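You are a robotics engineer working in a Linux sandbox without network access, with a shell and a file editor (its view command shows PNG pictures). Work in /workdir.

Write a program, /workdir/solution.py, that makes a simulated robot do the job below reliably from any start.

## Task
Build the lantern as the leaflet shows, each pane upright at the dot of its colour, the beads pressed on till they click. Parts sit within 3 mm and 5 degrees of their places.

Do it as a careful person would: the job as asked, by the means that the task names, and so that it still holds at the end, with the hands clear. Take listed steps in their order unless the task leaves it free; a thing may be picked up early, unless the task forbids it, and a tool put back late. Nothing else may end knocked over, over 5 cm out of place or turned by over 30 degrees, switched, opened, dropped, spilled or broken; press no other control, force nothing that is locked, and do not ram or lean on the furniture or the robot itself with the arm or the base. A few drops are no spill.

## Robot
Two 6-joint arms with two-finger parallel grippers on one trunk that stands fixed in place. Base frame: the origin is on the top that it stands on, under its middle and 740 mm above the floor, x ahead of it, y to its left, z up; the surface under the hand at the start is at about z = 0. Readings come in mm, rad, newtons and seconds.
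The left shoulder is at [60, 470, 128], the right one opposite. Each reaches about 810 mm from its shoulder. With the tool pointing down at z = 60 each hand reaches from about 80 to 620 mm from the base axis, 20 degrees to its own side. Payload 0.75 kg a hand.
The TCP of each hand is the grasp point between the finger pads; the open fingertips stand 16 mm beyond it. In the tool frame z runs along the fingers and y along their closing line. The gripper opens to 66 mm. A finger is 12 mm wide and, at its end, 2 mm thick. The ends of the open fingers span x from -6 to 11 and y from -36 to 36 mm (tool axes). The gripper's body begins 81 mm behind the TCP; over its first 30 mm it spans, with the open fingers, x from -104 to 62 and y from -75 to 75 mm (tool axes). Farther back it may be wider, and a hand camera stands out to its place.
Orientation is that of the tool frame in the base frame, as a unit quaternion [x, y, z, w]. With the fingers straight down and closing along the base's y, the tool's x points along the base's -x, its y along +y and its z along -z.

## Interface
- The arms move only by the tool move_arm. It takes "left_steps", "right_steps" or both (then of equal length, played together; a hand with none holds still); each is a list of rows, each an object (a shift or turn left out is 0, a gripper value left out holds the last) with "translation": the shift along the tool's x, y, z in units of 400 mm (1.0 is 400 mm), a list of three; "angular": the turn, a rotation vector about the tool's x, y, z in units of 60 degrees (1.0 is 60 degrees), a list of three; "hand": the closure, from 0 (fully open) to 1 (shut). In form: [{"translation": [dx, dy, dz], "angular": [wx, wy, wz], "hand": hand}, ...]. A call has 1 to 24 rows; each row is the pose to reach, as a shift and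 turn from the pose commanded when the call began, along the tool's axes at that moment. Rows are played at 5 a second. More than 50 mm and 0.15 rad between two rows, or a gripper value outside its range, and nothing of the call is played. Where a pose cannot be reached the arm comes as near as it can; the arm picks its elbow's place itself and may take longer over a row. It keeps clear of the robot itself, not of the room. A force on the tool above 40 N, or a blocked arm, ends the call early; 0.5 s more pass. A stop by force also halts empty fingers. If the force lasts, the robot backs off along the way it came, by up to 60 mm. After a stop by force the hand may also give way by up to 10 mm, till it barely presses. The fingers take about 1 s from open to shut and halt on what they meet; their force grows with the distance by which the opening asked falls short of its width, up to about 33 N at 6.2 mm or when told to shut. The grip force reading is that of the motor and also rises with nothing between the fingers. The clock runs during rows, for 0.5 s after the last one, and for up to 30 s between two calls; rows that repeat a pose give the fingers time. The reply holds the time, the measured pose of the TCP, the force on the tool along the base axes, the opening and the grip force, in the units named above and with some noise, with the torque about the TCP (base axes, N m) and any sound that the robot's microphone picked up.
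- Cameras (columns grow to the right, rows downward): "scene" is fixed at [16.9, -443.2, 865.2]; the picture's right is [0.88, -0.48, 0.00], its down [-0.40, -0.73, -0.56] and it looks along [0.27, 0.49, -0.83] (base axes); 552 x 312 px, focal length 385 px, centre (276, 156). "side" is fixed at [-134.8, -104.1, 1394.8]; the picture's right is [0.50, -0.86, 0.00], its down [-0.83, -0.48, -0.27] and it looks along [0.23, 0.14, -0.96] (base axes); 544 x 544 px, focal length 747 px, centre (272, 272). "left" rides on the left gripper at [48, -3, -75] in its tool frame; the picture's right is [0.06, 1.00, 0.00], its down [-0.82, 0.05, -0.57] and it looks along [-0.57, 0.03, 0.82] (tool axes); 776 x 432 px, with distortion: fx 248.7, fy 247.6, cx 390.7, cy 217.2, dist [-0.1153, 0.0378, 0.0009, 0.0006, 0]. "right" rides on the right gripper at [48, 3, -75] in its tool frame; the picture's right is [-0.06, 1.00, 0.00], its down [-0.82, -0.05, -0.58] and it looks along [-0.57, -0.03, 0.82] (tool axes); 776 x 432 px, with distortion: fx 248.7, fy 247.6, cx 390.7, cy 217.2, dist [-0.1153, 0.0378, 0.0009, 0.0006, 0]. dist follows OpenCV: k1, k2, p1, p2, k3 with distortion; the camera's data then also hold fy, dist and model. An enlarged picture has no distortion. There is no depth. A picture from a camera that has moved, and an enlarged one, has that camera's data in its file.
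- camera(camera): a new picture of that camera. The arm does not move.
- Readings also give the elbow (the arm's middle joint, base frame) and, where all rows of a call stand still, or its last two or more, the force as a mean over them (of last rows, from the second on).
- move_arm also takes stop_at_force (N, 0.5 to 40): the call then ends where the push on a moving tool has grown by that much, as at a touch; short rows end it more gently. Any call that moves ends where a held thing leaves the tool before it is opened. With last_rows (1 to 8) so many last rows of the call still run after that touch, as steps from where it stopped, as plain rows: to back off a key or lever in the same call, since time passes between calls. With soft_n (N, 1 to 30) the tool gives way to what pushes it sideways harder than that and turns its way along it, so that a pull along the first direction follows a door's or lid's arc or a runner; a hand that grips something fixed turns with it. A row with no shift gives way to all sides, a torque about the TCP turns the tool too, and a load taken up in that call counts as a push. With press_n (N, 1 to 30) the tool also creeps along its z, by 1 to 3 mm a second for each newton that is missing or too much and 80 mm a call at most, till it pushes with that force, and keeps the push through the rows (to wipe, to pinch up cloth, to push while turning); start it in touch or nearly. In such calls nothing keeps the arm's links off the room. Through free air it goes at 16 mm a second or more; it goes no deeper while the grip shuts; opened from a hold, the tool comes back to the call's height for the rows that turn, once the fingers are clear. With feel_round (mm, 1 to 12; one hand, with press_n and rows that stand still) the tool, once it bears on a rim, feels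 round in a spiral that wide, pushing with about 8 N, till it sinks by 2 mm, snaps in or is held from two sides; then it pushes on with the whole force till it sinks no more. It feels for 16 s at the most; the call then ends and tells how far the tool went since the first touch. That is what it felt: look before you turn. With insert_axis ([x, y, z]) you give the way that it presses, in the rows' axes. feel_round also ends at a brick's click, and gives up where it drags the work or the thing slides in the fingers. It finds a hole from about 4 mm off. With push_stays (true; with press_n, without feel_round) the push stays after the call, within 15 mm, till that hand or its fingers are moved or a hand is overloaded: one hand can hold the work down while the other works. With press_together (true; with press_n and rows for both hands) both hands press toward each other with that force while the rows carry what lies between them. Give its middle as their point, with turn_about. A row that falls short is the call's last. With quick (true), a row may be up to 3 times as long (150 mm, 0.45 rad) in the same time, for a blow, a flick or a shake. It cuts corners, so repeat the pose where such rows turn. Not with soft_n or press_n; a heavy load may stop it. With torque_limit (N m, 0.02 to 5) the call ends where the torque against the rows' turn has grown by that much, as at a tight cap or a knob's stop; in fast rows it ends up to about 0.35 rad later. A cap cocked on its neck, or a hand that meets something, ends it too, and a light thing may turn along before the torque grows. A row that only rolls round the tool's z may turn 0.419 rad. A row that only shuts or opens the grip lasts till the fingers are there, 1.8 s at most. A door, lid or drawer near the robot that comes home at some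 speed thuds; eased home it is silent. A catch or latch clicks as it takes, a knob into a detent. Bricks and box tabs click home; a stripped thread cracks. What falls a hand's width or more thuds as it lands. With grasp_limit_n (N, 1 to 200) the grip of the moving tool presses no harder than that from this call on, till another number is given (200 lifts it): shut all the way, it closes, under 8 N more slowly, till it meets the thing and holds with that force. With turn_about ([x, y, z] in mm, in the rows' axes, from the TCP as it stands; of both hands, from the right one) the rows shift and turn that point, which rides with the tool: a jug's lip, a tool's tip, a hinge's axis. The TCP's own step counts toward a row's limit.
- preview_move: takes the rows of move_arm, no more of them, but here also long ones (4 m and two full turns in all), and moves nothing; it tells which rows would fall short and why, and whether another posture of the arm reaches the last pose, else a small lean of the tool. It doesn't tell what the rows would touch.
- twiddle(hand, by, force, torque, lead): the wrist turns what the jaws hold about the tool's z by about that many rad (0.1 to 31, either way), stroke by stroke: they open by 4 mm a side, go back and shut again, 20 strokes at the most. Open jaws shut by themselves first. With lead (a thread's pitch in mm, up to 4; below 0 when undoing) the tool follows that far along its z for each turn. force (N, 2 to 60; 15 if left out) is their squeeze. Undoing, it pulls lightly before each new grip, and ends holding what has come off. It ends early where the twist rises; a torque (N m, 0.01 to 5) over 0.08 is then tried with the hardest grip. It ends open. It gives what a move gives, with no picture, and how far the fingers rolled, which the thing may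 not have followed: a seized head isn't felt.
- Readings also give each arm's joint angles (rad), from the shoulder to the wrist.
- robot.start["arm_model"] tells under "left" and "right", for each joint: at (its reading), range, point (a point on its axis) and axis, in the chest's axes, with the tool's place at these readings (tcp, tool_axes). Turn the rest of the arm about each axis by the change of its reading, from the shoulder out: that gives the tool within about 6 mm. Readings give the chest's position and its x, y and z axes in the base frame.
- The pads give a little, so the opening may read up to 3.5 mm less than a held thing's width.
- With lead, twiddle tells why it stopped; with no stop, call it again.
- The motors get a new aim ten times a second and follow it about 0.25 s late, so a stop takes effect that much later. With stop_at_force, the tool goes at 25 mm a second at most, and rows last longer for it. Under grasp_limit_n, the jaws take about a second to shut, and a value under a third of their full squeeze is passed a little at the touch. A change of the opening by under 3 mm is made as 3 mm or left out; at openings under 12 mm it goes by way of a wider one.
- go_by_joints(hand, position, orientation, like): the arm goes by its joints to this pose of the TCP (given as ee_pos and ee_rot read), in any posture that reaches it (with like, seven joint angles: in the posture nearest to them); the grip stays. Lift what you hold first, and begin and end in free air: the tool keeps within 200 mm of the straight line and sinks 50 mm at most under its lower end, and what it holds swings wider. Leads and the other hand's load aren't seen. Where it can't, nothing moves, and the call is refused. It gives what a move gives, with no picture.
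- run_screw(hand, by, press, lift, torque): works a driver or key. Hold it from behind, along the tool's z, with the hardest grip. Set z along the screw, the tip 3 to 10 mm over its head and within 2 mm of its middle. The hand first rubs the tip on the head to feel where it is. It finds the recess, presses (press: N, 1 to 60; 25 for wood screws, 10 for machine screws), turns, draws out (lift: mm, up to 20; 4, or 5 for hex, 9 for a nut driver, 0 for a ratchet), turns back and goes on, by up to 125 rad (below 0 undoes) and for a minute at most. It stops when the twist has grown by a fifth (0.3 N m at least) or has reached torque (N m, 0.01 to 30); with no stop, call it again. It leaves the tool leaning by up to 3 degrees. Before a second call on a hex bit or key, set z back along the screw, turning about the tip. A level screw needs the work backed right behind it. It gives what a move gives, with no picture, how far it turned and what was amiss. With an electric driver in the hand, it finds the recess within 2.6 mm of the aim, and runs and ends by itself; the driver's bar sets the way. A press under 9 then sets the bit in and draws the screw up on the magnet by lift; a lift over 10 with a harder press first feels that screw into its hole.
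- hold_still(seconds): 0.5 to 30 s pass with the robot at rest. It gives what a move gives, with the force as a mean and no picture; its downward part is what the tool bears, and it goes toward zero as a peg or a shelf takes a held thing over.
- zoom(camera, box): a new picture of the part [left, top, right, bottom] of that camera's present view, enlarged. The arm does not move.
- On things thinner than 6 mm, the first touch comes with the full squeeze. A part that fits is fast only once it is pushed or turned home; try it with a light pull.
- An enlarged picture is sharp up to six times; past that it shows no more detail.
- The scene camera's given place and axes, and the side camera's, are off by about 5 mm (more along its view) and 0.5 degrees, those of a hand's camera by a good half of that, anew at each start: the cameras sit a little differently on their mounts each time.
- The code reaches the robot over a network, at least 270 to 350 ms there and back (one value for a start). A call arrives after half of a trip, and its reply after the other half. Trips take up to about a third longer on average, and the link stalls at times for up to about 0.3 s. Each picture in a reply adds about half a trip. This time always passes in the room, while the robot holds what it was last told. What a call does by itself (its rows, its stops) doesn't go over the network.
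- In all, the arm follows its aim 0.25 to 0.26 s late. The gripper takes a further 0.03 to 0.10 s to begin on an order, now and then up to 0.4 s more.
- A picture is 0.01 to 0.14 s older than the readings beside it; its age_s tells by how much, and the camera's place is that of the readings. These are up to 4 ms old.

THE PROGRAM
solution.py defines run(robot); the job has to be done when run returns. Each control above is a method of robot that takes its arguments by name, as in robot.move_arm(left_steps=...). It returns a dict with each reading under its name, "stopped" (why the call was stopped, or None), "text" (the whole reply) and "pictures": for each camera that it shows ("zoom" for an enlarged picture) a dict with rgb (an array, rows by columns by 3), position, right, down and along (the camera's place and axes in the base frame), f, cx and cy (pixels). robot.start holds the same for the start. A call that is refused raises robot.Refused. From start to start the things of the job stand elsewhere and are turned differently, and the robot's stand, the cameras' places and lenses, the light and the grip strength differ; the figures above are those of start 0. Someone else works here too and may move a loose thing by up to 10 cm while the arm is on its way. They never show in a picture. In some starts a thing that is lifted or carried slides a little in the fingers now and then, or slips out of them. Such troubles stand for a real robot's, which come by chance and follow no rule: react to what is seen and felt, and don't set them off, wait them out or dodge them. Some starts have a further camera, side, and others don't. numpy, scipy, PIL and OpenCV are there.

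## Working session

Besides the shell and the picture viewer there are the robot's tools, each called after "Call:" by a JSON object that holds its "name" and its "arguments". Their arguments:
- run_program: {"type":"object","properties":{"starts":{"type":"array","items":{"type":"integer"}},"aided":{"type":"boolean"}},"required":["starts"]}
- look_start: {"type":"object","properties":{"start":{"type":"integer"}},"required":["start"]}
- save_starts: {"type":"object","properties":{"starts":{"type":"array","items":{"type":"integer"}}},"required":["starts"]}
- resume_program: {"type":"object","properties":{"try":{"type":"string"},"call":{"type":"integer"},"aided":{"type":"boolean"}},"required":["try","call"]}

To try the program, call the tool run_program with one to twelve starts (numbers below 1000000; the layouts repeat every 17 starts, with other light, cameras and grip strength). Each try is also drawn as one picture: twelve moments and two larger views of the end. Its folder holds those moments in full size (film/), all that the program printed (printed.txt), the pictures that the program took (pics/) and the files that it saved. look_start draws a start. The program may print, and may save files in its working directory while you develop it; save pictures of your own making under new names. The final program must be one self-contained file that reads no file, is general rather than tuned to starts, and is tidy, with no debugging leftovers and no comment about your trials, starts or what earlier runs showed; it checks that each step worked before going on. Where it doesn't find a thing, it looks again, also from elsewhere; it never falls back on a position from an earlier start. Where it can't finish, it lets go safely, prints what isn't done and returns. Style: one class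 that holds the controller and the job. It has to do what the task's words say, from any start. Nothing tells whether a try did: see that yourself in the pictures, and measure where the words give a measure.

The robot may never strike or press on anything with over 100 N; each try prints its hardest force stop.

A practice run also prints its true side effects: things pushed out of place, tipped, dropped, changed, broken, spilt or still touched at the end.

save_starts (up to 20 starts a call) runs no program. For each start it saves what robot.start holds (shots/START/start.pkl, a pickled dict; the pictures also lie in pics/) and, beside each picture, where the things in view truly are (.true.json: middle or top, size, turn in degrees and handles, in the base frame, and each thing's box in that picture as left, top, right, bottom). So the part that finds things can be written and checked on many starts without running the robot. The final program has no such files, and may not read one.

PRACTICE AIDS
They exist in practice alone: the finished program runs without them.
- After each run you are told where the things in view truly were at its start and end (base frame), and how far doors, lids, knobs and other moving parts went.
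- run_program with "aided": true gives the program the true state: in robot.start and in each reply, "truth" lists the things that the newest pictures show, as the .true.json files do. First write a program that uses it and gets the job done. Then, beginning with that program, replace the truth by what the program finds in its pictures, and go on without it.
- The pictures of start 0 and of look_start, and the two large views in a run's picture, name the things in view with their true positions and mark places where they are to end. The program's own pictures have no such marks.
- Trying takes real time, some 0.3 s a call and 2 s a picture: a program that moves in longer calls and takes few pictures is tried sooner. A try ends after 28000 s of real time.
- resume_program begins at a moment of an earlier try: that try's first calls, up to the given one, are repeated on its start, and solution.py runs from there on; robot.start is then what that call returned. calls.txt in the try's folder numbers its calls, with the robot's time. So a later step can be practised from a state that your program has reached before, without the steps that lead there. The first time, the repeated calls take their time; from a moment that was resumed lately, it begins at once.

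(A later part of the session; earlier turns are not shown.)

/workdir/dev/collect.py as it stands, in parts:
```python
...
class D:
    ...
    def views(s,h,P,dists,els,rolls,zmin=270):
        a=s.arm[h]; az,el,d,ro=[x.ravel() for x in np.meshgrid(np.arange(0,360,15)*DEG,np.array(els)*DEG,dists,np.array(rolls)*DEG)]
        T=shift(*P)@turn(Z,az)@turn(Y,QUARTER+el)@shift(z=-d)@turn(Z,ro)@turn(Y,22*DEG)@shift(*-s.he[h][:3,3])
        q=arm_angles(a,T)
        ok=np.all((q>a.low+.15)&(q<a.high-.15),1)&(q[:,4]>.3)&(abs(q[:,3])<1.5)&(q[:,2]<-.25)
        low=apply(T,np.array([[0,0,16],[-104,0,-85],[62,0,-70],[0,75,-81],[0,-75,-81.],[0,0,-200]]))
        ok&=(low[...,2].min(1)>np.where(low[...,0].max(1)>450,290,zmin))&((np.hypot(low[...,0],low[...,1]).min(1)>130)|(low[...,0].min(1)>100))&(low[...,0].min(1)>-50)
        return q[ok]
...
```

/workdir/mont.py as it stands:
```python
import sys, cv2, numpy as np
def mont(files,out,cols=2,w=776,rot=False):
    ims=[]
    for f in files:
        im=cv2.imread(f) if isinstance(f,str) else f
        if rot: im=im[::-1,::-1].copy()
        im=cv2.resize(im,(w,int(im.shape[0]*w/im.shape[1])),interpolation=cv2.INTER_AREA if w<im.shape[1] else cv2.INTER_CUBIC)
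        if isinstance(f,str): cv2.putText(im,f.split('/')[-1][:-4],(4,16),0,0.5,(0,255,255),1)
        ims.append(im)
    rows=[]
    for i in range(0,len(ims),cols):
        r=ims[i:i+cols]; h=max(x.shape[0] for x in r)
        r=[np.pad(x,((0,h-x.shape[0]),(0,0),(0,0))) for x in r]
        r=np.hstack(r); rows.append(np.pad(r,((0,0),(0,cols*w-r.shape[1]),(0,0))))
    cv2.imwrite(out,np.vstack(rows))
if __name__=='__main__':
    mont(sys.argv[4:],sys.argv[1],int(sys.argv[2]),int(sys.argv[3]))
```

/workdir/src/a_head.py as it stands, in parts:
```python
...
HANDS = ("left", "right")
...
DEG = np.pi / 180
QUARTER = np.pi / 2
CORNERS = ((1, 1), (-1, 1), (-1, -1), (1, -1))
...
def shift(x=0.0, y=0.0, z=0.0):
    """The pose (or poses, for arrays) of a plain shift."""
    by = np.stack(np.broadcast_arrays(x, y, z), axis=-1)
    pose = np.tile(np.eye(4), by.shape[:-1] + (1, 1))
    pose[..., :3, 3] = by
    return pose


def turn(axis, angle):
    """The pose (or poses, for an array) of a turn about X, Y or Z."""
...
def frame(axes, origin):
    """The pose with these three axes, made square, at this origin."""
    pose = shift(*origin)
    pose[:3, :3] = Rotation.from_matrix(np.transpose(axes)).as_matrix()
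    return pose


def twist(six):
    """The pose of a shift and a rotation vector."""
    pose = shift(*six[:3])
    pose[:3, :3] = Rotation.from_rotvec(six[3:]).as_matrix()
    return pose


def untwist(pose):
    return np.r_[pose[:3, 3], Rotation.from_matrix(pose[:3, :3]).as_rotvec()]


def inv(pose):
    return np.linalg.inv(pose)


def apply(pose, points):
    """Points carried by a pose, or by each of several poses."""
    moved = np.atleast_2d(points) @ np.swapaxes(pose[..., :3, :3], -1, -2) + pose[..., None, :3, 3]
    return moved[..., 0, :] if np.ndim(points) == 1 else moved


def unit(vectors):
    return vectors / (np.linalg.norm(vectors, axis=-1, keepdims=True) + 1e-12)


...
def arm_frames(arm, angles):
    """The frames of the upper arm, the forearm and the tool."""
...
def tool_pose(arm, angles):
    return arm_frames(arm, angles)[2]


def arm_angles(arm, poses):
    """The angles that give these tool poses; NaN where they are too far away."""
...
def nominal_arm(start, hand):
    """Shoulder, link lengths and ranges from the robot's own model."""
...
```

```bash
cd /workdir/src && cat > b_shapes.py <<'E'
from a_head import *
#<<<

# ---------------------------------------------------------------- shapes

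PITCH = 42.0        # from the base's middle to a row of rods
DECK = 20.0         # top of the base plate
POST_TOP = 110.0
ROOF_TOP = 116.0
ROD_TIP = 124.0
DOT_OUT = 52.5      # from the base's middle to a dot
SLOTS = (-75.0, -25.0, 25.0, 75.0)
PANE_COLOURS = ("green", "blue", "red", "yellow")

# Hue and its play in degrees, then the ranges of saturation and of brightness (the table's is 1).
COLOURS = {
    "white": (0, 360, -1.0, 0.20, 1.30, 99.0),
    "cream": (42, 16, 0.13, 0.40, 0.80, 99.0),
    "wood": (32, 7, 0.33, 0.72, 0.45, 99.0),
    "brown": (17, 10, 0.25, 0.72, 0.08, 1.45),
    "orange": (19, 9, 0.60, 9.0, 0.55, 99.0),
    "teal": (172, 16, 0.35, 9.0, 0.20, 99.0),
    "green": (115, 40, 0.22, 9.0, 0.20, 99.0),
    "blue": (222, 28, 0.25, 9.0, 0.20, 99.0),
    "red": (357, 14, 0.45, 9.0, 0.35, 99.0),
    "yellow": (44, 8, 0.55, 9.0, 0.45, 99.0),
    "robot": (0, 360, -1.0, 0.28, 0.001, 0.42),
    "table": (0, 360, -1.0, 0.16, 0.42, 2.20),
}


def circle(radius, z, at=(0, 0), count=32):
    angles = np.arange(count) * 2 * np.pi / count
    return np.c_[at[0] + radius * np.cos(angles), at[1] + radius * np.sin(angles), np.full(count, z)]


def oblong(half_x, half_y, z, at=(0, 0), corner=0.0):
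    if not corner:
        return np.array([(at[0] + i * half_x, at[1] + j * half_y, z) for i, j in CORNERS], float)
    arcs = circle(corner, z, at, 12)[np.arange(4)[:, None] * 3 + np.arange(4) - 12]
    return np.vstack(arcs + oblong(half_x - corner, half_y - corner, 0)[:, None])


def box(half_x, half_y, bottom, top, at=(0, 0)):
    return np.array([(at[0] - half_x, at[1] - half_y, bottom), (at[0] + half_x, at[1] + half_y, top)], float)


def edges(start, end, face, other_face, outward, sharp):
    """Rows of: both ends, the normals of both faces, the way out of the colour, and whether the
    edge shows even where it is no outline."""
    parts = np.broadcast_arrays(start, end, face, other_face, outward)
    return np.c_[np.concatenate(parts, axis=-1).reshape(-1, 15), np.full(parts[0].size // 3, sharp)]


def loft(rings, sharp_rings=(), sharp_sides=False, place=np.eye(4)):
    """The edges of a convex body through rings that are stacked along z."""
    rings = apply(place, np.array(rings))
    ahead = np.roll(rings, -1, axis=1)
    sides = unit(np.cross(ahead[1:] - rings[:-1], rings[1:] - ahead[:-1]))
    cap = np.broadcast_to(place[:3, 2], sides[:1].shape)
    faces = np.concatenate([-cap, sides, cap])
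    behind = np.roll(sides, 1, axis=1)
    return np.vstack([edges(rings[:-1], rings[1:], sides, behind, sides + behind, sharp_sides)]
                     + [edges(rings[i], ahead[i], faces[i], faces[i + 1], faces[i] + faces[i + 1], i in sharp_rings)
                        for i in range(len(rings))])


def mark(ring, face=(0, 0, 1), filled=False):
    """A closed line on a face; filled, it is the outline of a patch of colour."""
    ahead = np.roll(ring, -1, axis=0)
    return edges(ring, ahead, face, face, unit(np.cross(ahead - ring, face)) * filled, True)


def slab(half_x, half_y, height, bevel):
    """A plate with rounded edges."""
    angles = np.linspace(0, QUARTER, 4)
    rims = [(bevel * (1 - np.cos(a)), bevel * (1 - np.sin(a))) for a in angles[::-1]]
    rims += [(bevel * (1 - np.cos(a)), height - bevel * (1 - np.sin(a))) for a in angles]
    return loft([oblong(half_x - inset, half_y - inset, z, corner=bevel - inset + 0.1) for inset, z in rims])


def skin(boxes, spacing):
    """Points over the surfaces of boxes."""
    points = []
    for low, high in boxes:
        counts = np.ceil((high - low) / spacing).astype(int) + 1
        grid = np.array(list(itertools.product(*map(np.linspace, low, high, counts))))
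        points.append(grid[np.any((grid == low) | (grid == high), axis=1)])
    return np.vstack(points)


def shape(lines, boxes, signs=(), symmetry=4, spacing=8.0):
    """lines: pairs of a colour and its edges. signs: what shows the thing from afar, as a weight,
    a colour and the points where that colour is (or, with a weight below 0, is not)."""
    return SimpleNamespace(edges=np.vstack([part for _, part in lines]),
                           colours=np.concatenate([[colour] * len(part) for colour, part in lines]),
                           boxes=np.array(boxes), cloud=skin(boxes, spacing), signs=signs, symmetry=symmetry)


def base_shape():
    lines, boxes = [("white", slab(62, 62, DECK, 3.0))], [box(62, 62, 0, DECK), box(22, 22, DECK, DECK + 4.6)]
    for at in np.array(CORNERS) * PITCH:
        lines += [("wood", loft([oblong(4, 4, DECK, at), oblong(4, 4, 112, at), oblong(2.7, 2.7, 116, at)], (0,), True)),
                  ("wood", loft([circle(r, z, at, 16) for r, z in ((2.7, 116), (3, 121), (3, 123), (2, ROD_TIP))]))]
        boxes.append(box(4, 4, DECK, ROD_TIP, at))
    dots = circle(DOT_OUT, DECK, count=4)
    lines += [("dot", mark(circle(6, DECK, at, 24), filled=True)) for at in dots]
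    signs = [(1.0, "white", oblong(56, 56, DECK, corner=12)), (-1.0, "white", oblong(80, 80, 10, corner=20)),
             (1.0, "dot", dots), (-1.0, "dot", circle(32, DECK, count=8)),
             (1.0, "wood", np.vstack([oblong(PITCH, PITCH, z) for z in (45, 100)]))]
    return shape(lines, boxes, signs)


def post_shape():
    lines = [loft([oblong(12, 12, 0), oblong(12, 12, 90)], (0, 1), True)]
    for z, face in ((0, -1), (90, 1)):
        lines.append(mark(oblong(4.3, 4.3, z), (0, 0, face)))
        lines += [mark(apply(side, oblong(2.5, 2, z, (9.5, 0))), (0, 0, face))[:3] for side in turn(Z, np.arange(4) * QUARTER)]
    for side in turn(Z, np.arange(4) * QUARTER):
        lines.append(mark(apply(side, np.array([(12, 2, 0), (12, 2, 90), (12, -2, 90), (12, -2, 0)])), side[:3, 0])[::2])
    signs = [(1.0, "brown", np.vstack([circle(5, z, count=4) for z in (10, 45, 80)])),
             (-0.7, "brown", np.vstack([circle(32, z, count=8) for z in (10, 80)]))]
    return shape([("brown", np.vstack(lines))], [box(12, 12, 0, 90)], signs)


def roof_shape():
    holes = [mark(oblong(4.4, 4.4, 6, at)[::-1], filled=True) for at in np.array(CORNERS) * PITCH]
    lines = [("teal", np.vstack([loft([oblong(59, 59, 0), oblong(59, 59, 6)], (0, 1), True),
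                                 loft([oblong(17, 17, 6), oblong(17, 17, 30)], (0,), True)] + holes)),
             ("white", loft([oblong(17, 17, 30), oblong(1, 1, 42)], (0,), True))]
    signs = [(1.0, "teal", oblong(52, 52, 6, corner=10)), (-1.0, "teal", oblong(74, 74, 6, corner=20))]
    return shape(lines, [box(59, 59, 0, 6), box(17, 17, 6, 33), box(8, 8, 33, 42)], signs)


def light_shape():
    lines = [("cream", loft([circle(19, 0), circle(19, 15), circle(18, 16)])),
             ("wood", loft([circle(r, z, count=16) for r, z in ((3, 16), (4.8, 23), (0.6, 36))]))]
    signs = [(1.0, "cream", circle(12, 13, count=8)), (-1.0, "cream", circle(34, 8, count=12)),
             (0.3, "wood", circle(1, 25, count=1))]
    return shape(lines, [box(19, 19, 0, 16), box(4.8, 4.8, 16, 36)], signs, symmetry=24)


def bead_shape():
    lines = [("orange", loft([circle(r, z) for r, z in ((6.6, 0), (9, 4.2), (9, 14), (7, 18))], (3,)))]
    signs = [(1.0, "orange", circle(3, 9, count=4)), (-1.0, "orange", circle(20, 9, count=12))]
    return shape(lines, [box(9, 9, 0, 18)], signs, symmetry=24, spacing=6.0)


def pane_shape(colour):
    faces = [oblong(34.5, 44.5, z, corner=3.0) for z in (-1.5, 1.5)]
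    lines = [(colour, loft(faces, (0, 1), place=shift(z=44.5) @ turn(X, QUARTER)))]
    return shape(lines, [box(34.5, 1.5, 0, 89)], symmetry=2, spacing=6.0)


def block_shape():
    between = np.array([(x, y, 18) for x in (-86, -50, 0, 50, 86) for y in (-30, 0, 30)])
    tops = np.array([(x, y, 80) for x in SLOTS for y in (-24, 24)])
    signs = [(1.0, "wood", between), (-1.0, "wood", oblong(110, 58, 10, corner=20)), (1.0, "dot", tops)]
    return shape([("wood", slab(92, 40, 22, 2.0))], [box(92, 40, 0, 22)], signs, symmetry=2)
E
cat > c_vision.py <<'E'
from b_shapes import *
#<<<

# ---------------------------------------------------------------- pictures

def make_view(picture, pose, balance):
    """A picture without distortion, with its colours relative to the table's grey."""
    rgb, focal = picture["rgb"], picture["f"]
    centre = np.array([picture["cx"], picture["cy"]])
    if picture.get("dist") is not None:
        lens = np.array([[focal, 0, centre[0] - 0.5], [0, picture["fy"], centre[1] - 0.5], [0, 0, 1]])
        rgb = cv2.undistort(rgb, lens, np.array(picture["dist"]), None, np.where(lens == picture["fy"], focal, lens))
    image = rgb.astype(np.float32) / np.float32(balance)
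    hsv = cv2.cvtColor(cv2.GaussianBlur(image, (0, 0), 0.8), cv2.COLOR_RGB2HSV)
    return SimpleNamespace(image=image, hsv=hsv, focal=focal, centre=centre, pose=pose, maps={}, tools={}, robot=[])


def table_grey(rgb):
    """The colour of the bare table, which fills much of a wide picture."""
    pixels = rgb[::3, ::3].reshape(-1, 3).astype(float)
    top, low = pixels.max(axis=1), pixels.min(axis=1)
    return np.median(pixels[(top > 55) & (top - low < 0.2 * top)], axis=0)


def colour_map(view, colour):
    """How much each pixel looks like this colour, from 0 to 1."""
    if colour == "dot" and colour not in view.maps:
        view.maps[colour] = np.max([colour_map(view, name) for name in PANE_COLOURS], axis=0)
    if colour not in view.maps:
        middle, play, pale, vivid, dark, bright = COLOURS[colour]
        hue, saturation, value = cv2.split(view.hsv)
        value = np.log(value + np.float32(0.01))
        margins = [(play - np.abs((hue - middle + 180) % 360 - 180)) / 6,
                   np.minimum(saturation - pale, vivid - saturation) / 0.12,
                   np.minimum(value - float(np.log(dark)), float(np.log(bright)) - value) / 0.45]
        view.maps[colour] = np.clip(0.5 + np.min(margins, axis=0), 0, 1)
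    return view.maps[colour]


def project(view, points):
    local = apply(inv(view.pose), points)
    return view.centre + view.focal * local[..., :2] / np.maximum(local[..., 2:], 1.0)


def inside(view, pixels, rim=4):
    return np.all((pixels > rim) & (pixels < np.array(view.image.shape[1::-1]) - rim), axis=-1)


def sample(image, pixels):
    """An image's values at a two-dimensional array of pixel places."""
    return cv2.remap(image, (pixels - 0.5).astype(np.float32), None, cv2.INTER_LINEAR, borderMode=cv2.BORDER_REPLICATE)


def hidden(points, eye, pose, boxes, own=False):
    """Which points these boxes hide from the eye. A box doesn't hide its own skin."""
    back = inv(pose)
    start = apply(back, points)[:, None]
    way = apply(back, eye) - start + 1e-9
    cuts = (boxes[:, 0] + 0.3 - start) / way, (boxes[:, 1] - 0.3 - start) / way
    hit = np.maximum(np.minimum(*cuts).max(axis=2), 0) < np.minimum(np.maximum(*cuts).min(axis=2), 1)
    if own:
        hit &= ~np.all((start > boxes[:, 0] - 0.3) & (start < boxes[:, 1] + 0.3), axis=2)
    return hit.any(axis=1)


def pose_of(thing, tools=None):
    """Where a thing is. It stands on the table, rides on another thing or is in a hand."""
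    if thing.parent is None:
        return thing.local
    return (tools[thing.parent] if thing.parent in HANDS else pose_of(thing.parent, tools)) @ thing.local


def outline(view, thing, scene, most=300):
    """Points along those edges of a thing that the view should show."""
    pose, eye, rows = pose_of(thing, view.tools), view.pose[:3, 3], thing.shape.edges
    sight = apply(inv(pose), eye) - rows[:, :3]
    front, other = np.sum(sight * rows[:, 6:9], axis=1) > 0, np.sum(sight * rows[:, 9:12], axis=1) > 0
    index = np.flatnonzero(np.where(rows[:, 15] > 0, front | other, front ^ other))
    ends = project(view, apply(pose, rows[index, :6].reshape(-1, 2, 3)))
    lengths = np.minimum(np.linalg.norm(ends[:, 1] - ends[:, 0], axis=1), 1200) / 3 + 1e-9
    places = np.interp(np.arange(0.5, lengths.sum()), np.r_[0, np.cumsum(lengths)], np.arange(len(index) + 1))
    index, part = index[places.astype(int)], places[:, None] % 1
    points = apply(pose, rows[index, :3] * (1 - part) + rows[index, 3:6] * part)
    keep = np.flatnonzero(inside(view, project(view, points)))
    keep = keep[::len(keep) // (2 * most) + 1]
    keep = keep[~hidden(points[keep], eye, pose, thing.shape.boxes, own=True)]
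    for solid in view.robot + [(pose_of(t, view.tools), t.shape.boxes) for t in scene if t is not thing]:
        keep = keep[~hidden(points[keep], eye, *solid)]
    keep = keep[::len(keep) // most + 1]
    index, points = index[keep], points[keep]
    pixels = project(view, points)
    along = unit(project(view, points + 0.1 * unit(rows[index, 3:6] - rows[index, :3]) @ pose[:3, :3].T) - pixels)
    normals = along[:, ::-1] * (-1, 1)
    outward = np.sum(normals * (project(view, points + 0.1 * rows[index, 12:15] @ pose[:3, :3].T) - pixels), axis=1)
    painted = np.all(rows[index, 6:9] == rows[index, 9:12], axis=1)
    return SimpleNamespace(view=view, thing=thing, points=points, pixels=pixels,
                           normals=normals * np.where(outward < 0, -1, 1)[:, None], colours=thing.shape.colours[index],
                           outer=((front ^ other)[index] | painted) & np.any(rows[index, 12:15] != 0, axis=1))


def colour_step(line, moves, level, reach):
    """How much of their colour lies inside and outside the points of an outline, for each of
    several ways to move them. The picture is halved level times."""
    sides = np.zeros((2,) + moves.shape[:2])
    for colour in np.unique(line.colours):
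        image, rows = colour_map(line.view, colour), line.colours == colour
        for step in range(1, level + 1):
            if (colour, step) not in line.view.maps:
                line.view.maps[colour, step] = cv2.pyrDown(image)
            image = line.view.maps[colour, step]
        pixels = (line.pixels[rows] + moves[:, rows] - 0.5) / 2 ** level + 0.5
        sides[:, :, rows] = [sample(image, pixels + side * reach * line.normals[rows]) for side in (-1, 1)]
    return sides


def edge_candidates(line, reach, count=3):
    """The offsets in pixels of the clearest edges across each point, and how well each would do."""
    steps = np.arange(-reach - 3, reach + 3.1, 0.5)
    across = line.pixels[:, None] + steps[:, None] * line.normals[:, None]
    along = line.normals[:, None, ::-1] * (-1, 1)
    profile = np.mean([sample(line.view.image, across + side * along) for side in (-1.5, 0, 1.5)], axis=0)
    slope = np.linalg.norm(gaussian_filter1d(profile, 1.4, axis=1, order=1), axis=2)
    slope /= profile.mean(axis=2) + 0.4
    middle = slope[:, 1:-1]
    peaks = middle * ((middle > slope[:, :-2]) & (middle >= slope[:, 2:]) & (np.abs(steps[1:-1]) <= reach))
    best = np.argsort(-peaks, axis=1)[:, :count]
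    before, peak, after = (np.take_along_axis(slope, best + i, axis=1) for i in range(3))
    offsets = steps[best + 1] + 0.25 * np.clip((before - after) / np.minimum(before - 2 * peak + after, -1e-9), -1, 1)
    within = colour_step(line, offsets.T[..., None] * line.normals, 0, 2.5)[0].T
    return offsets, np.clip(np.take_along_axis(peaks, best, axis=1) / 0.025 - 0.2, 0, 1) * (0.25 + 0.75 * within)


# ---------------------------------------------------------------- fitting
# An unknown is a thing or a view whose pose may be off by a play: six standard deviations, of
# shifts and turns in the axes of whatever carries it.

def pivot(unknown, view):
    """The frame in which an unknown's play is meant."""
    if hasattr(unknown, "image"):
        return unknown.pose
    carrier = pose_of(unknown, view.tools) @ inv(unknown.local)
    return carrier if unknown.parent in HANDS else carrier @ shift(*unknown.local[:3, 3])


def nudge(unknown, six):
    if hasattr(unknown, "image"):
        unknown.pose = unknown.pose @ twist(six)
    else:
        about = np.eye(4) if unknown.parent in HANDS else shift(*unknown.local[:3, 3])
        unknown.local = about @ twist(six) @ inv(about) @ unknown.local


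def rides_on(thing, carrier):
    return thing is carrier or (thing.parent not in (None,) + HANDS and rides_on(thing.parent, carrier))


def pixel_slopes(line, unknowns):
    """How the pixels of an outline move with each unknown, per unit of its play."""
    slopes = np.zeros((len(line.points), 2, len(unknowns), 6))
    for i, (unknown, play) in enumerate(unknowns):
        if unknown is line.view or rides_on(line.thing, unknown):
            about = pivot(unknown, line.view)
            axes = about[:3, :3].T[:, None] * (-1 if unknown is line.view else 1)
            turned = np.cross(axes, line.points - about[:3, 3])
            moves = np.concatenate([np.broadcast_to(axes, turned.shape), turned]) * np.reshape(play, (6, 1, 1))
            slopes[:, :, i] = np.moveaxis(project(line.view, line.points + 1e-3 * moves) - line.pixels, 0, -1) * 1e3
    return slopes.reshape(len(line.points), 2, 6 * len(unknowns))


def outlines(views, unknowns, scene, most):
    things = [t for t in scene if any(rides_on(t, unknown) for unknown, _ in unknowns)]
    lines = [outline(view, thing, scene, most) for view in views for thing in things]
    return [line for line in lines if line.outer.sum() > 3]


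def seek(views, unknown, play, scene, thing=None):
    """Moves one unknown, within its play, to where the outlines best part the colours."""
    lines = outlines(views, [(thing or unknown, play)], scene, 120)
    if not lines:
        return
    slopes = [pixel_slopes(line, [(unknown, play)]) for line in lines]
    across = np.vstack([np.einsum("np,npk->nk", line.normals, s) for line, s in zip(lines, slopes)])
    spread, ways = np.linalg.eigh(across.T @ across / len(across))
    spread = np.sqrt(np.maximum(spread, 1e-9))
    rng = np.random.default_rng(0)
    tries = np.vstack([np.zeros(6), rng.normal(0, 1.3, (900, 6))])
    top = int(np.clip(np.log2(spread[-1] / 3), 1, 4))
    for level in [top] + list(range(top, 0, -1)) + [1]:
        gain = sum(np.subtract(*colour_step(line, np.moveaxis(s @ tries.T, -1, 0), level, 1.2)) @ line.outer
                   for line, s in zip(lines, slopes)) / sum(line.outer.sum() for line in lines)
        best = tries[np.argsort(0.003 * np.sum(tries ** 2, axis=1) - gain)[:12]]
        jitter = rng.normal(size=(300, 6)) * np.minimum(0.5, 0.6 * 2 ** level / spread) * rng.uniform(0.2, 1, (300, 1))
        tries = np.vstack([best, best[np.arange(300) % 12] + jitter @ ways.T])
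    nudge(unknown, best[0] * play)


def refine(views, unknowns, scene, reaches=(6, 3, 2)):
    """Fits the unknowns to the edges in the views. Returns, for each thing seen, the share of its
    outline that was found and the number of points looked at."""
    total, shares = np.zeros(6 * len(unknowns)), {}
    things = [(unknown, play) for unknown, play in unknowns if not hasattr(unknown, "image")]
    for reach in reaches:
        lines = outlines(views, things, scene, 300)
        if not lines:
            return {}
        slopes = np.vstack([np.einsum("np,npk->nk", line.normals, pixel_slopes(line, unknowns)) for line in lines])
        offsets, merits = map(np.vstack, zip(*(edge_candidates(line, reach) for line in lines)))
        step, rows = np.zeros_like(total), np.arange(len(slopes))
        for scale in np.geomspace(reach, max(0.6, reach / 4), 6):
            weights = merits * np.exp(-0.5 * ((offsets - (slopes @ step)[:, None]) / scale) ** 2)
            choice = weights.argmax(axis=1)
            weighted = slopes.T * weights[rows, choice] / max(1.0, scale) ** 2
            step = np.linalg.solve(weighted @ slopes + np.eye(len(step)), weighted @ offsets[rows, choice] - total)
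        total += step
        for (unknown, play), six in zip(unknowns, step.reshape(-1, 6)):
            nudge(unknown, six * play)
    found = (merits * (np.abs(offsets - (slopes @ step)[:, None]) < 1.2)).max(axis=1) > 0.35
    for line, hits in zip(lines, np.split(found, np.cumsum([len(line.points) for line in lines]))):
        shares.setdefault(id(line.thing), []).extend(hits[line.outer])
    return {key: (np.mean(hits), len(hits)) for key, hits in shares.items()}


# ---------------------------------------------------------------- finding things on the table

CELL = 4.0
GRID_FROM, GRID_SIZE = np.array([-260.0, -760.0]), (270, 380)


def evidence(views, colour, z, known):
    """A map of the plane at height z: how much the views agree on this colour there."""
    if (colour, z) not in known:
        total = weight = 0
        for view in views:
            rays = inv(view.pose)[:3] @ [[CELL, 0, GRID_FROM[0]], [0, CELL, GRID_FROM[1]], [0, 0, z], [0, 0, 1]]
            lens = np.array([[view.focal, 0, view.centre[0] - 0.5], [0, view.focal, view.centre[1] - 0.5], [0, 0, 1]])
            ahead = rays[2, 0] * np.arange(GRID_SIZE[0]) + rays[2, 1] * np.arange(GRID_SIZE[1])[:, None] + rays[2, 2] > 50
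            found, free = (cv2.warpPerspective(image, lens @ rays, GRID_SIZE, flags=cv2.INTER_LINEAR | cv2.WARP_INVERSE_MAP)
                           for image in (colour_map(view, colour), 1 - colour_map(view, "robot")))
            total, weight = total + found * ahead, weight + np.maximum(found, free) * ahead
        known[colour, z] = (total / (weight + 0.3)).astype(np.float32)
    return known[colour, z]


def likely_places(views, form, count, known):
    """The best few places and turns for a shape on the table, as pairs of a score and a pose."""
    turns = turn(Z, np.arange(0, 360 / form.symmetry, 15 if form.symmetry > 1 else 10) * DEG)
    scores = np.zeros((len(turns),) + GRID_SIZE[::-1], np.float32)
    for score, turned in zip(scores, turns):
        for weight, colour, points in form.signs:
            for x, y, z in apply(turned, points):
                moved = np.array([[1, 0, -x / CELL], [0, 1, -y / CELL]])
                score += weight / len(points) * cv2.warpAffine(evidence(views, colour, round(z), known), moved, GRID_SIZE)
    best = scores.max(axis=0) / sum(weight for weight, _, _ in form.signs if weight > 0)
    places, apart = [], int(max(16, 0.9 * np.abs(form.boxes[0, :, :2]).max()) / CELL)
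    for _ in range(count):
        row, column = np.unravel_index(best.argmax(), best.shape)
        at = GRID_FROM + CELL * np.array([column, row])
        places.append((float(best[row, column]), shift(*at) @ turns[scores[:, row, column].argmax()]))
        cv2.circle(best, (int(column), int(row)), apart, -9, -1)
    return places
E
cat > /workdir/dev/data.py <<'E'
import sys,pickle,glob,time; sys.path[:0]=['/workdir/src','/workdir']
from c_vision import *
np.set_printoptions(precision=2,suppress=True,linewidth=200)
def campose(p): return frame([p['right'],p['down'],p['along']],p['position'])
def load(run):
    L=pickle.load(open(f'/workdir/runs/{run}/log.pkl','rb'))
    for e in L['log']: e['p']['rgb']=cv2.imread(f'/workdir/runs/{run}/'+e['name'])[...,::-1].copy()
    L['bal']={c:table_grey(cv2.imread(f'/workdir/runs/{run}/pics/000_{c}.png')[...,::-1]) for c in L['info']}
    return L
def thing(kind,form,local,parent=None): return SimpleNamespace(kind=kind,shape=form,local=local,parent=parent)
def draw(view,things,scene=None,s=1,bal=110):
    im=cv2.resize(np.clip(view.image*bal,0,255).astype(np.uint8)[...,::-1],None,fx=s,fy=s,interpolation=cv2.INTER_CUBIC).copy()
    for t in things:
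        l=outline(view,t,scene or things,600)
        for (x,y),o in zip(l.pixels*s,l.outer): cv2.circle(im,(int(x),int(y)),1,(0,255,0) if o else (255,0,255),-1)
    return im
E
cat > /tmp/t1.py <<'E'
import sys; sys.path.insert(0,'/workdir/dev')
from data import *
B=base_shape()
for s in range(12):
    L=load(f'009_start{s}'); print(s,{c:b for c,b in L['bal'].items()})
    e=L['log'][2]; v=make_view(e['p'],campose(e['p']),L['bal']['scene']); t0=time.time()
    pl=likely_places([v],B,3,{}); tr=[t for t in e['truth'] if t['name']=='lantern base'][0]
    print('  ',[(round(sc,2),(T[:2,3]-tr['centre'][:2]).round(),round((np.degrees(np.arctan2(T[1,0],T[0,0]))-tr['yaw']+45)%90-45)) for sc,T in pl],round(time.time()-t0,2))
E
python3 /tmp/t1.py
```

```text
0 {'scene': array([117., 112., 108.]), 'right': array([141., 136., 130.]), 'left': array([150., 141., 133.]), 'side': array([124., 117., 112.])}
   [(0.25, array([ 8., 12.]), -6), (0.23, array([-492.,  104.]), -21), (0.22, array([-44., -80.]), -6)] 0.11
1 {'scene': array([118., 113., 108.]), 'right': array([151., 150., 149.]), 'left': array([136., 136., 133.]), 'side': array([137., 132., 129.])}
   [(0.42, array([-10., -16.]), 0), (0.23, array([-546., -312.]), 15), (0.2, array([-466., -296.]), 30)] 0.09
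2 {'scene': array([135., 130., 120.]), 'right': array([142., 136., 130.]), 'left': array([152., 149., 144.]), 'side': array([130., 128., 125.])}
   [(0.25, array([-10.,  -1.]), -3), (0.21, array([  78., -237.]), 42), (0.18, array([   2., -297.]), 27)] 0.09
3 {'scene': array([133., 123., 118.]), 'right': array([164., 150., 141.]), 'left': array([136., 135., 136.]), 'side': array([145., 138., 135.])}
   [(0.3, array([ 9., -3.]), -7), (0.24, array([33., 61.]), -7), (0.21, array([-27.,  37.]), 38)] 0.1
4 {'scene': array([119., 111., 108.]), 'right': array([152., 148., 143.]), 'left': array([127., 122., 118.]), 'side': array([124., 121., 115.])}
   [(0.26, array([ 5., -1.]), -1), (0.18, array([-47., -97.]), -1), (0.18, array([ 645., -161.]), -31)] 0.1
5 {'scene': array([133., 129., 120.]), 'right': array([139., 135., 134.]), 'left': array([148., 142., 138.]), 'side': array([129., 125., 122.])}
   [(0.28, array([ 13., -13.]), -1), (0.2, array([ 377., -129.]), 14), (0.19, array([ 301., -193.]), -31)] 0.1
6 {'scene': array([123., 119., 112.]), 'right': array([143., 132., 123.]), 'left': array([152., 148., 138.]), 'side': array([151., 141., 132.])}
   [(0.39, array([ 2., 10.]), 0), (0.2, array([-422., -386.]), -30), (0.19, array([-26., -82.]), 0)] 0.1
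7 {'scene': array([129., 127., 124.]), 'right': array([140., 131., 125.]), 'left': array([135., 133., 130.]), 'side': array([127., 123., 117.])}
   [(0.5, array([-2., 10.]), -2), (0.24, array([-626.,  158.]), -17), (0.22, array([-602.,   94.]), 28)] 0.1
8 {'scene': array([133., 129., 119.]), 'right': array([142., 132., 123.]), 'left': array([153., 146., 135.]), 'side': array([129., 123., 116.])}
   [(0.41, array([  1., -15.]), -2), (0.28, array([-371.,  -87.]), -32), (0.27, array([-343., -131.]), -2)] 0.1
9 {'scene': array([121., 112., 105.]), 'right': array([128., 122., 115.]), 'left': array([137., 131., 122.]), 'side': array([116., 113., 108.])}
   [(0.37, array([ 3., -1.]), -6), (0.24, array([-489.,  199.]), -6), (0.23, array([-501.,  147.]), 9)] 0.1
10 {'scene': array([144., 141., 134.]), 'right': array([137., 140., 144.]), 'left': array([147., 144., 141.]), 'side': array([135., 135., 137.])}
   [(0.33, array([-5.,  2.]), -5), (0.2, array([-185.,  142.]), 10), (0.2, array([-157.,   98.]), 25)] 0.1
11 {'scene': array([134., 128., 124.]), 'right': array([146., 145., 140.]), 'left': array([162., 151., 146.]), 'side': array([140., 136., 133.])}
   [(0.38, array([10., -4.]), -4), (0.2, array([ 338., -132.]), 41), (0.2, array([ 158., -272.]), -19)] 0.11
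```

```bash
cd /workdir && cat > /tmp/t2.py <<'E'
import sys; sys.path.insert(0,'/workdir/dev')
from data import *
from mont import mont
B=base_shape(); bad=[]
for s in range(12):
    L=load(f'009_start{s}'); out=[]; t0=time.time()
    for e in L['log']:
        if e['tag']!='cal': continue
        tr=[t for t in L['log'][0]['truth'] if t['name']=='lantern base'][0]
        b=thing('base',B,shift(*tr['centre'][:2])@turn(Z,tr['yaw']*DEG))
        v=make_view(e['p'],campose(e['p']),L['bal'][e['cam']])
        play=np.array([6,6,6,.055,.055,.055])
        seek([v],v,play,[b],b); seek([v],v,play*[1,1,1,.3,.3,.5],[b],b)
        sh=refine([v],[(v,play*2),(b,np.zeros(6))],[b]); q=sh.get(id(b),(0,0))[0]; out.append(round(q,2))
        if q<0.6: bad.append(draw(v,[b]))
    print(s,np.array(out),round(time.time()-t0,1))
mont(bad[:12],'m1.png',4,480)
E
python3 /tmp/t2.py
```

```text
0 [0.69 0.73 0.79 0.76 0.78 0.73 0.7  0.7  0.59 0.7  0.72 0.7  0.7  0.74] 0.8
1 [0.82 0.78 0.78 0.86 0.87 0.79 0.75 0.74 0.64 0.75 0.72 0.69 0.89 0.71] 0.8
2 [0.76 0.69 0.75 0.73 0.69 0.71 0.79 0.7  0.71 0.67 0.67 0.69 0.71 0.61] 0.9
3 [0.88 0.89 0.78 0.81 0.82 0.83 0.88 0.86 0.8  0.77 0.78 0.8  0.79 0.8 ] 0.8
4 [0.86 0.77 0.57 0.83 0.83 0.76 0.82 0.75 0.69 0.66 0.77 0.72 0.7  0.73] 0.8
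5 [0.89 0.85 0.76 0.79 0.74 0.79 0.87 0.85 0.75 0.78 0.83 0.87 0.81 0.86] 0.9
6 [0.75 0.75 0.76 0.76 0.76 0.77 0.78 0.72 0.73 0.77 0.67 0.69 0.75 0.65] 0.8
7 [0.82 0.82 0.69 0.73 0.83 0.77 0.73 0.86 0.84 0.95 0.8  0.99 0.77 0.64] 0.9
8 [0.79 0.87 0.94 0.81 0.81 0.9  0.78 0.77 0.8  0.79 0.78 0.84 0.8  0.89] 0.9
9 [0.92 0.83 0.78 0.81 0.83 0.78 0.84 0.74 0.84 0.79 0.82 0.95 0.77 0.83] 0.8
10 [0.96 0.75 0.77 0.79 0.83 0.87 0.77 0.77 0.75 0.83 0.77 0.71 0.81 0.83] 0.8
11 [0.81 0.8  0.73 0.74 0.77 0.76 0.78 0.77 0.76 0.73 0.73 0.74 0.73 0.83] 0.8
```

```bash
cd /workdir && cat > src/d_calib.py <<'E'
from c_vision import *
#<<<

# ---------------------------------------------------------------- calibration
# An arm's errors: six angle offsets, a twist of its foot and a twist of its camera's mount.

ERROR_PLAY = np.array([0.02, 0.015, 0.015, 0.05, 0.05, 0.05] + [2.0] * 3 + [0.004] * 3 + [3.0] * 3 + [0.006] * 3)


def corrected_arm(nominal, errors):
    return SimpleNamespace(root=nominal.root @ twist(errors[6:12]), links=nominal.links, offsets=errors[:6],
                           low=nominal.low + errors[:6], high=nominal.high + errors[:6],
                           camera=nominal.camera @ twist(errors[12:]))


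def solve_errors(nominal, sightings, base_pose):
    """The errors of both arms and the base's pose that best explain how the base was seen. A
    sighting is a hand, its angles as read and the base's pose in its camera. Also returns by how
    many mm each sighting is missed."""
    marks = np.vstack([oblong(60, 60, DECK), oblong(PITCH, PITCH, ROD_TIP)])
    hands = np.array([hand for hand, _, _ in sightings])
    angles = np.array([read for _, read, _ in sightings])
    seen = apply(np.array([pose for _, _, pose in sightings]), marks)

    def unpack(x):
        errors = {hand: six * ERROR_PLAY for hand, six in zip(HANDS, x[3:].reshape(2, -1))}
        return errors, base_pose @ shift(*x[:2] * 50) @ turn(Z, x[2] * 0.3)

    def misses(x):
        errors, base = unpack(x)
        expected = np.zeros_like(seen)
        for hand in HANDS:
            arm, rows = corrected_arm(nominal[hand], errors[hand]), hands == hand
            expected[rows] = apply(inv(tool_pose(arm, angles[rows] + arm.offsets) @ arm.camera) @ base, marks)
        return (expected - seen) * (1, 1, 0.4)

    x = np.zeros(3 + 2 * len(ERROR_PLAY))
    for loss, scale in (("linear", 1.0), ("cauchy", 3.0)):
        x = least_squares(lambda v: np.r_[misses(v).ravel() / 0.25, v], x, loss=loss, f_scale=scale, max_nfev=25).x
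    return *unpack(x), np.sqrt(np.mean(np.sum(misses(x) ** 2, axis=2), axis=1))
E
cat > /tmp/t3.py <<'E'
import sys; sys.path.insert(0,'/workdir/dev')
from data import *
from d_calib import *
B=base_shape()
for s in range(12):
    L=load(f'009_start{s}'); t0=time.time()
    nom={h:nominal_arm(L['start'],h) for h in HANDS}
    for h in HANDS: nom[h].camera=L['he'][h]
    tr=[t for t in L['log'][0]['truth'] if t['name']=='lantern base'][0]
    b=thing('base',B,shift(*tr['centre'][:2])@turn(Z,tr['yaw']*DEG)); S=[]
    for e in L['log']:
        if e['tag']!='cal': continue
        v=make_view(e['p'],campose(e['p']),L['bal'][e['cam']]); h=e['cam']; q=arm_angles(nom[h],v.pose@inv(nom[h].camera))
        play=np.array([6,6,6,.055,.055,.055])
        seek([v],v,play,[b],b); seek([v],v,play*[1,1,1,.3,.3,.5],[b],b)
        refine([v],[(v,play*2),(b,np.zeros(6))],[b]); S.append((h,q,inv(v.pose)@b.local))
    err,bp,miss=solve_errors(nom,S,b.local)
    print(s,miss,untwist(inv(b.local)@bp)[[0,1,5]]*[1,1,57],round(time.time()-t0,1))
    if s<3:
        for h in HANDS: print('    ',err[h]/ERROR_PLAY)
    pickle.dump((nom,err,bp),open(f'runs/009_start{s}/cal.pkl','wb'))
E
python3 /tmp/t3.py
```

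```text
0 [0.71 0.71 0.6  0.66 0.57 0.64 0.45 0.14 0.31 0.25 0.28 0.3  0.1  0.26] [ 4.65 -0.32  0.86] 1.0
     [ 1.81  0.84  0.1  -1.35  1.13 -0.46  0.19  0.73  1.71  1.35  4.4   0.26  0.54 -0.04  1.37  0.37 -0.42 -0.42]
     [ 0.51 -0.26  0.2   0.04 -0.18  0.18 -0.19 -0.73  0.33 -0.48 -0.29  0.1  -0.35  1.01 -0.49 -0.52 -0.2  -0.07]
1 [0.35 0.34 0.15 0.23 0.4  0.21 0.15 0.58 0.4  0.18 0.2  0.2  0.2  0.17] [ 2.29 -3.46  0.59] 0.9
     [-0.03  0.13  0.09  0.63  0.63 -0.26  0.06 -0.96  0.97  1.81  1.15 -0.   -0.46 -0.16 -0.59 -0.71  0.8   0.56]
     [ 0.58 -0.19 -0.06 -0.32 -0.21  0.58 -0.06  0.96  0.61 -0.93 -0.6   0.11 -0.18  0.96  1.86  0.86 -0.34 -0.14]
2 [0.25 0.62 0.47 0.16 0.3  0.21 0.63 0.19 0.18 0.32 0.33 0.21 0.31 0.23] [ 4.56 -0.89  0.42] 0.9
     [-0.09 -0.15 -0.31  0.29  0.36  0.48 -0.06  0.11  0.54  0.77 -0.83 -0.02  0.45  0.72  0.78  0.97 -0.35 -0.23]
     [-0.48  0.13 -0.06  0.55  0.47  1.23  0.06 -0.12  0.79  1.14  1.85 -0.09  0.51  0.99  1.92  0.05 -0.33 -0.13]
3 [0.26 0.22 0.18 0.1  0.14 0.25 0.13 0.18 0.25 0.24 0.19 0.12 0.16 0.32] [-2.78 -1.33  0.62] 0.8
4 [0.54 0.67 0.71 0.36 0.6  0.77 0.31 0.06 0.2  0.23 0.12 0.1  0.15 0.16] [ 0.68 -3.53 -0.46] 0.9
5 [0.24 0.22 0.26 0.44 0.54 0.45 0.24 0.34 0.28 0.15 0.29 0.22 0.42 0.46] [-2.41  0.08 -0.05] 0.9
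6 [0.65 1.   0.35 0.26 0.54 0.33 0.27 0.3  0.46 0.14 0.2  0.23 0.28 0.34] [-0.5   4.01  0.42] 0.9
7 [0.12 0.16 0.14 0.08 0.06 0.21 0.14 0.25 0.26 0.22 0.25 0.26 0.26 0.28] [ 1.19 -1.78  0.16] 0.9
8 [0.17 0.13 0.2  0.18 0.2  0.13 0.22 0.16 0.23 0.19 0.23 0.1  0.17 0.18] [ 0.79  1.2  -0.11] 1.0
9 [0.22 0.39 0.32 0.18 0.28 0.35 0.24 0.66 0.31 0.28 0.21 0.21 0.21 0.39] [-2.82  4.96 -0.14] 0.9
10 [0.07 0.37 0.37 0.21 0.35 0.17 0.41 0.35 0.29 0.23 0.49 0.36 0.41 0.4 ] [-3.37  2.02  0.31] 0.9
11 [0.22 0.18 0.17 0.16 0.33 0.19 0.2  0.23 0.24 0.18 0.22 0.15 0.09 0.2 ] [ 4.19 -0.18  0.11] 0.9
```

```bash
cd /workdir && sed -i 's/\[2.0\] \* 3 + \[0.004\] \* 3 + \[3.0\] \* 3 + \[0.006\] \* 3/[5.0] * 3 + [0.012] * 3 + [4.0] * 3 + [0.006] * 3/' src/d_calib.py && cat > /tmp/t4.py <<'E'
import sys; sys.path.insert(0,'/workdir/dev')
from data import *
from d_calib import *
B=base_shape(); ALL=[]
for s in range(12):
    L=load(f'009_start{s}'); t0=time.time()
    nom={h:nominal_arm(L['start'],h) for h in HANDS}
    for h in HANDS: nom[h].camera=L['he'][h]
    tr=[t for t in L['log'][0]['truth'] if t['name']=='lantern base'][0]
    b=thing('base',B,shift(*tr['centre'][:2])@turn(Z,tr['yaw']*DEG)); S=[]
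    for e in L['log']:
        if e['tag']!='cal': continue
        v=make_view(e['p'],campose(e['p']),L['bal'][e['cam']]); h=e['cam']; q=arm_angles(nom[h],v.pose@inv(nom[h].camera))
        play=np.array([6,6,6,.055,.055,.055])
        seek([v],v,play,[b],b); seek([v],v,play*[1,1,1,.3,.3,.5],[b],b)
        refine([v],[(v,play*2),(b,np.zeros(6))],[b]); S.append((h,q,inv(v.pose)@b.local))
    err,bp,miss=solve_errors(nom,S,b.local)
    ALL.append((nom,S,b.local,err,bp))
    print(s,miss.mean().round(2),miss.max().round(2),np.r_[err['left'][6:9],err['left'][9:12]*57],np.r_[err['right'][6:9],err['right'][9:12]*57],err['left'][12:15],err['right'][12:15])
    pickle.dump((nom,err,bp),open(f'runs/009_start{s}/cal.pkl','wb'))
pickle.dump(ALL,open('/tmp/all.pkl','wb'))
for s in(0,4,6):
    nom,S,b0,err,bp=ALL[s]
    for h,q,P in S[:7]:
        a=corrected_arm(nom[h],err[h]); E=inv(tool_pose(a,q+a.offsets)@a.camera)@bp
        print(s,q,'cam-frame pos',P[:3,3]-E[:3,3],'rot',Rotation.from_matrix(P[:3,:3]@E[:3,:3].T).as_rotvec()*57.3)
E
python3 /tmp/t4.py
```

```text
0 0.43 0.71 [1.87 1.48 3.65 0.35 1.04 0.47] [-1.83 -1.5   0.7  -0.12 -0.07  0.12] [ 1.66 -0.18  4.14] [-1.06  3.03 -1.47]
1 0.27 0.58 [ 0.5  -2.04  2.15  0.44  0.31 -0.02] [-0.49  2.    1.27 -0.22 -0.14  0.16] [-1.33 -0.5  -1.74] [-0.53  2.86  5.58]
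2 0.31 0.63 [-0.46  0.15  1.11  0.18 -0.2  -0.01] [ 0.5  -0.16  1.78  0.27  0.47 -0.14] [1.31 2.16 2.35] [1.53 2.95 5.79]
3 0.19 0.32 [-0.02  0.77  1.95  0.14  0.1   0.12] [ 0.05 -0.77  2.    0.03  0.18 -0.13] [ 1.38 -0.05 -4.3 ] [-1.29  1.   -3.63]
4 0.36 0.77 [-0.32  0.56  0.43 -0.03 -0.65 -0.02] [ 0.29 -0.55 -1.37 -0.27 -0.05 -0.07] [-3.43  0.45 -6.94] [-0.    2.6   3.33]
5 0.32 0.53 [-0.85  0.58  0.41 -0.04 -0.32 -0.1 ] [ 0.83 -0.58  1.4  -0.01 -0.29 -0.16] [ 1.88  2.91 -2.19] [ 2.45 -1.51 10.06]
6 0.38 1.0 [0.48 3.17 1.97 0.01 0.31 0.24] [-0.44 -3.17  0.48 -0.01 -0.26 -0.1 ] [-1.96 -0.47  3.92] [-1.76  0.73  0.88]
7 0.19 0.28 [ 0.92 -0.26  2.49  0.05 -0.17  0.15] [-0.91  0.28 -0.05 -0.23  0.3   0.14] [-0.11  0.41  7.73] [ 1.78  1.44 -1.9 ]
8 0.18 0.24 [ 0.23 -1.15  1.43  0.2  -0.09 -0.15] [-0.24  1.16  0.82 -0.38  0.09  0.22] [ 2.64 -0.85 -2.57] [0.14 0.43 3.17]
9 0.3 0.66 [-0.12 -0.41  2.02  0.22  0.24 -0.02] [ 0.16  0.44 -1.15 -0.23  0.47 -0.02] [0.88 2.47 1.58] [ 1.81 -0.14  1.07]
10 0.32 0.49 [-1.05  1.02  1.6   0.27 -0.27 -0.2 ] [ 1.08 -1.05  2.15 -0.2   0.08 -0.14] [ 0.39  0.3  -0.94] [ 0.33 -1.66 -4.19]
11 0.2 0.34 [-0.02  0.86 -1.25  0.02  0.52  0.04] [-0.02 -0.85 -0.15 -0.19  0.49 -0.04] [ 0.41  2.59 -1.88] [0.52 3.   1.06]
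0 [-0.85  0.99 -0.59 -0.24  1.71 -2.86] cam-frame pos [ 0.23 -0.88 -0.47] rot [ 0.28 -0.   -0.04]
0 [-1.78  2.07 -2.04  0.62  1.04 -2.49] cam-frame pos [-0.03  0.5  -0.7 ] rot [0.18 0.22 0.12]
0 [-0.26  2.1  -2.06 -0.79  1.4  -0.22] cam-frame pos [ 0.53  0.54 -0.34] rot [-0.02  0.04  0.32]
0 [-1.46  0.84 -0.73  0.53  1.97 -0.21] cam-frame pos [-0.8  -0.5  -0.62] rot [ 0.41 -0.41 -0.03]
0 [-0.37  1.29 -1.05 -0.61  1.95 -0.1 ] cam-frame pos [-0.35  0.04  1.35] rot [-0.02 -0.15  0.06]
0 [-1.09  1.64 -1.79  0.33  0.92  1.18] cam-frame pos [ 0.31 -0.62  0.33] rot [0.07 0.26 0.03]
0 [-1.04  1.01 -0.79  0.07  1.55  2.89] cam-frame pos [ 0.18  0.13 -0.01] rot [ 0.21  0.08 -0.02]
4 [-2.48  2.16 -1.56  0.35  1.9  -2.95] cam-frame pos [ 0.08 -0.51  0.51] rot [ 0.02 -0.05 -0.07]
4 [-0.35  1.45 -1.23 -0.57  2.04 -2.58] cam-frame pos [-0.25  0.44  0.71] rot [-0.3   0.25  0.03]
4 [ 0.81  1.95 -2.13 -0.58  1.99 -2.4 ] cam-frame pos [ 0.5  -0.18  0.81] rot [-0.11  0.03 -0.1 ]
4 [-0.48  2.47 -2.15 -0.38  1.83  0.17] cam-frame pos [0.37 0.12 0.11] rot [-0.14 -0.03  0.11]
4 [-1.39  1.72 -1.66  0.1   1.89  0.64] cam-frame pos [ 0.08  0.26 -0.98] rot [0.13 0.18 0.02]
4 [-0.71  1.18 -1.18 -0.22  2.    2.64] cam-frame pos [-0.41  0.05 -1.64] rot [-0.02  0.09 -0.09]
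4 [ 0.06  1.94 -1.58 -0.4   1.97  2.81] cam-frame pos [0.05 0.36 0.44] rot [-0.17  0.09  0.01]
6 [-0.54  1.15 -0.83 -0.36  1.78 -2.32] cam-frame pos [-0.14 -0.62 -0.26] rot [-0. -0. -0.]
6 [-0.69  2.43 -2.32 -0.3   0.92 -1.15] cam-frame pos [ 1.24  0.52 -0.7 ] rot [0.04 0.53 0.33]
6 [-2.01  2.35 -2.14  0.83  1.84  0.04] cam-frame pos [-0.12  0.33 -0.01] rot [-0.06 -0.02 -0.27]
6 [-0.59  1.61 -1.62 -0.08  1.15  2.42] cam-frame pos [ 0.18  0.02 -0.48] rot [0.07 0.05 0.04]
6 [-0.17  0.96 -0.46 -0.41  2.02  2.53] cam-frame pos [-0.11  0.11  1.27] rot [ 0.01  0.06 -0.01]
6 [ 0.51  2.13 -2.06 -0.79  1.44  2.9 ] cam-frame pos [ 0.03 -0.18 -0.55] rot [ 0.07 -0.19  0.17]
6 [-1.36  0.99 -0.81  0.6   1.8   2.89] cam-frame pos [-0.11 -0.21  0.22] rot [ 0.12  0.08 -0.05]
```

```bash
cd /workdir && cat > /tmp/t5.py <<'E'
import sys; sys.path.insert(0,'/workdir/dev')
from data import *
from d_calib import *
ALL=pickle.load(open('/tmp/all.pkl','rb'))
marks=np.vstack([oblong(60,60,DECK),oblong(PITCH,PITCH,ROD_TIP)])
def grav(a,q):
    def U(q):
        u,f,t=arm_frames(a,q); return 0.8*apply(u,np.array([180,0,0.]))[...,2]+0.7*apply(f,np.array([170,0,0.]))[...,2]+0.8*apply(t,np.array([-12,0,-110.]))[...,2]
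    return np.stack([(U(q+1e-4*e)-U(q))/1e-4*9.81e-3 for e in np.eye(6)],-1)
def fit(nom,q,P,bp,mode,rows):
    g=grav(nom,q); seen=apply(P,marks)
    def miss(x):
        a=corrected_arm(nom,x[:18]*ERROR_PLAY); y=x[18:]; d=0; sc=np.ones(3)
        if mode=='flex': d=g*y[:6]*[0,.002,.003,.01,.01,.03]
        if mode=='lash': d=np.tanh(g/.03)*y[:6]*[0,0,0,.004,.004,.004]
        if mode=='gain': d=(q-q.mean(0))*y[:6]*.004
        if mode=='ecc': d=np.sin(q)*y[:6]*.004+np.cos(q)*y[6:12]*.004
        if mode=='ecc2': d=np.sin(2*q)*y[:6]*.003+np.cos(2*q)*y[6:12]*.003
        if mode=='link': a.links=a.links+y[:3]*2
        if mode=='focal': sc=np.array([1,1,1+y[0]*.005])
        return (apply(inv(tool_pose(a,q+a.offsets+d)@a.camera)@bp,marks)*sc-seen)*(1,1,.4)
    x=least_squares(lambda v:np.r_[miss(v)[rows].ravel()/.25,v],np.zeros(30)).x
    return np.sqrt((miss(x)**2).sum(2).mean(1)),x
for mode in('none','flex','lash','gain','ecc','ecc2','link','focal'):
    loo=[];ins=[];xs=[]
    for nom,S,b0,err,bp in ALL[:8]:
        for h in HANDS:
            q=np.array([s[1] for s in S if s[0]==h]); P=np.array([s[2] for s in S if s[0]==h])
            m,x=fit(nom[h],q,P,bp,mode,np.arange(7)); ins.append(m.mean()); xs.append(x[18:24])
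            for k in(1,3,5): loo.append(fit(nom[h],q,P,bp,mode,np.arange(7)!=k)[0][k])
    print(mode,'in',np.mean(ins).round(2),'loo',np.mean(loo).round(2),np.median(loo).round(2),np.mean(xs,0),np.std(xs,0))
E
python3 /tmp/t5.py
```

```text
none in 0.31 loo 0.73 0.56 [0. 0. 0. 0. 0. 0.] [0. 0. 0. 0. 0. 0.]
flex in 0.25 loo 0.89 0.81 [ 0.    0.06 -0.11  0.09 -0.04 -0.23] [0.   0.22 0.61 0.68 0.37 0.25]
lash in 0.27 loo 0.77 0.63 [-0.   -0.   -0.   -0.   -0.04 -0.09] [0.   0.   0.   0.31 0.16 0.14]
gain in 0.22 loo 0.82 0.64 [-0.04 -0.02  0.2  -0.02 -0.09  0.03] [0.51 0.54 0.4  0.87 0.58 0.09]
ecc in 0.18 loo 0.85 0.64 [ 0.02 -0.04  0.34  0.11  0.01  0.17] [0.49 0.8  0.48 0.84 0.63 0.35]
ecc2 in 0.17 loo 1.04 0.87 [ 0.03  0.11 -0.06  0.13  0.08  0.  ] [0.53 0.55 0.57 0.9  0.47 0.41]
link in 0.28 loo 0.77 0.62 [0.27 0.31 0.13 0.   0.   0.  ] [0.66 0.59 0.45 0.   0.   0.  ]
focal in 0.3 loo 0.72 0.55 [0.24 0.   0.   0.   0.   0.  ] [0.34 0.   0.   0.   0.   0.  ]
```

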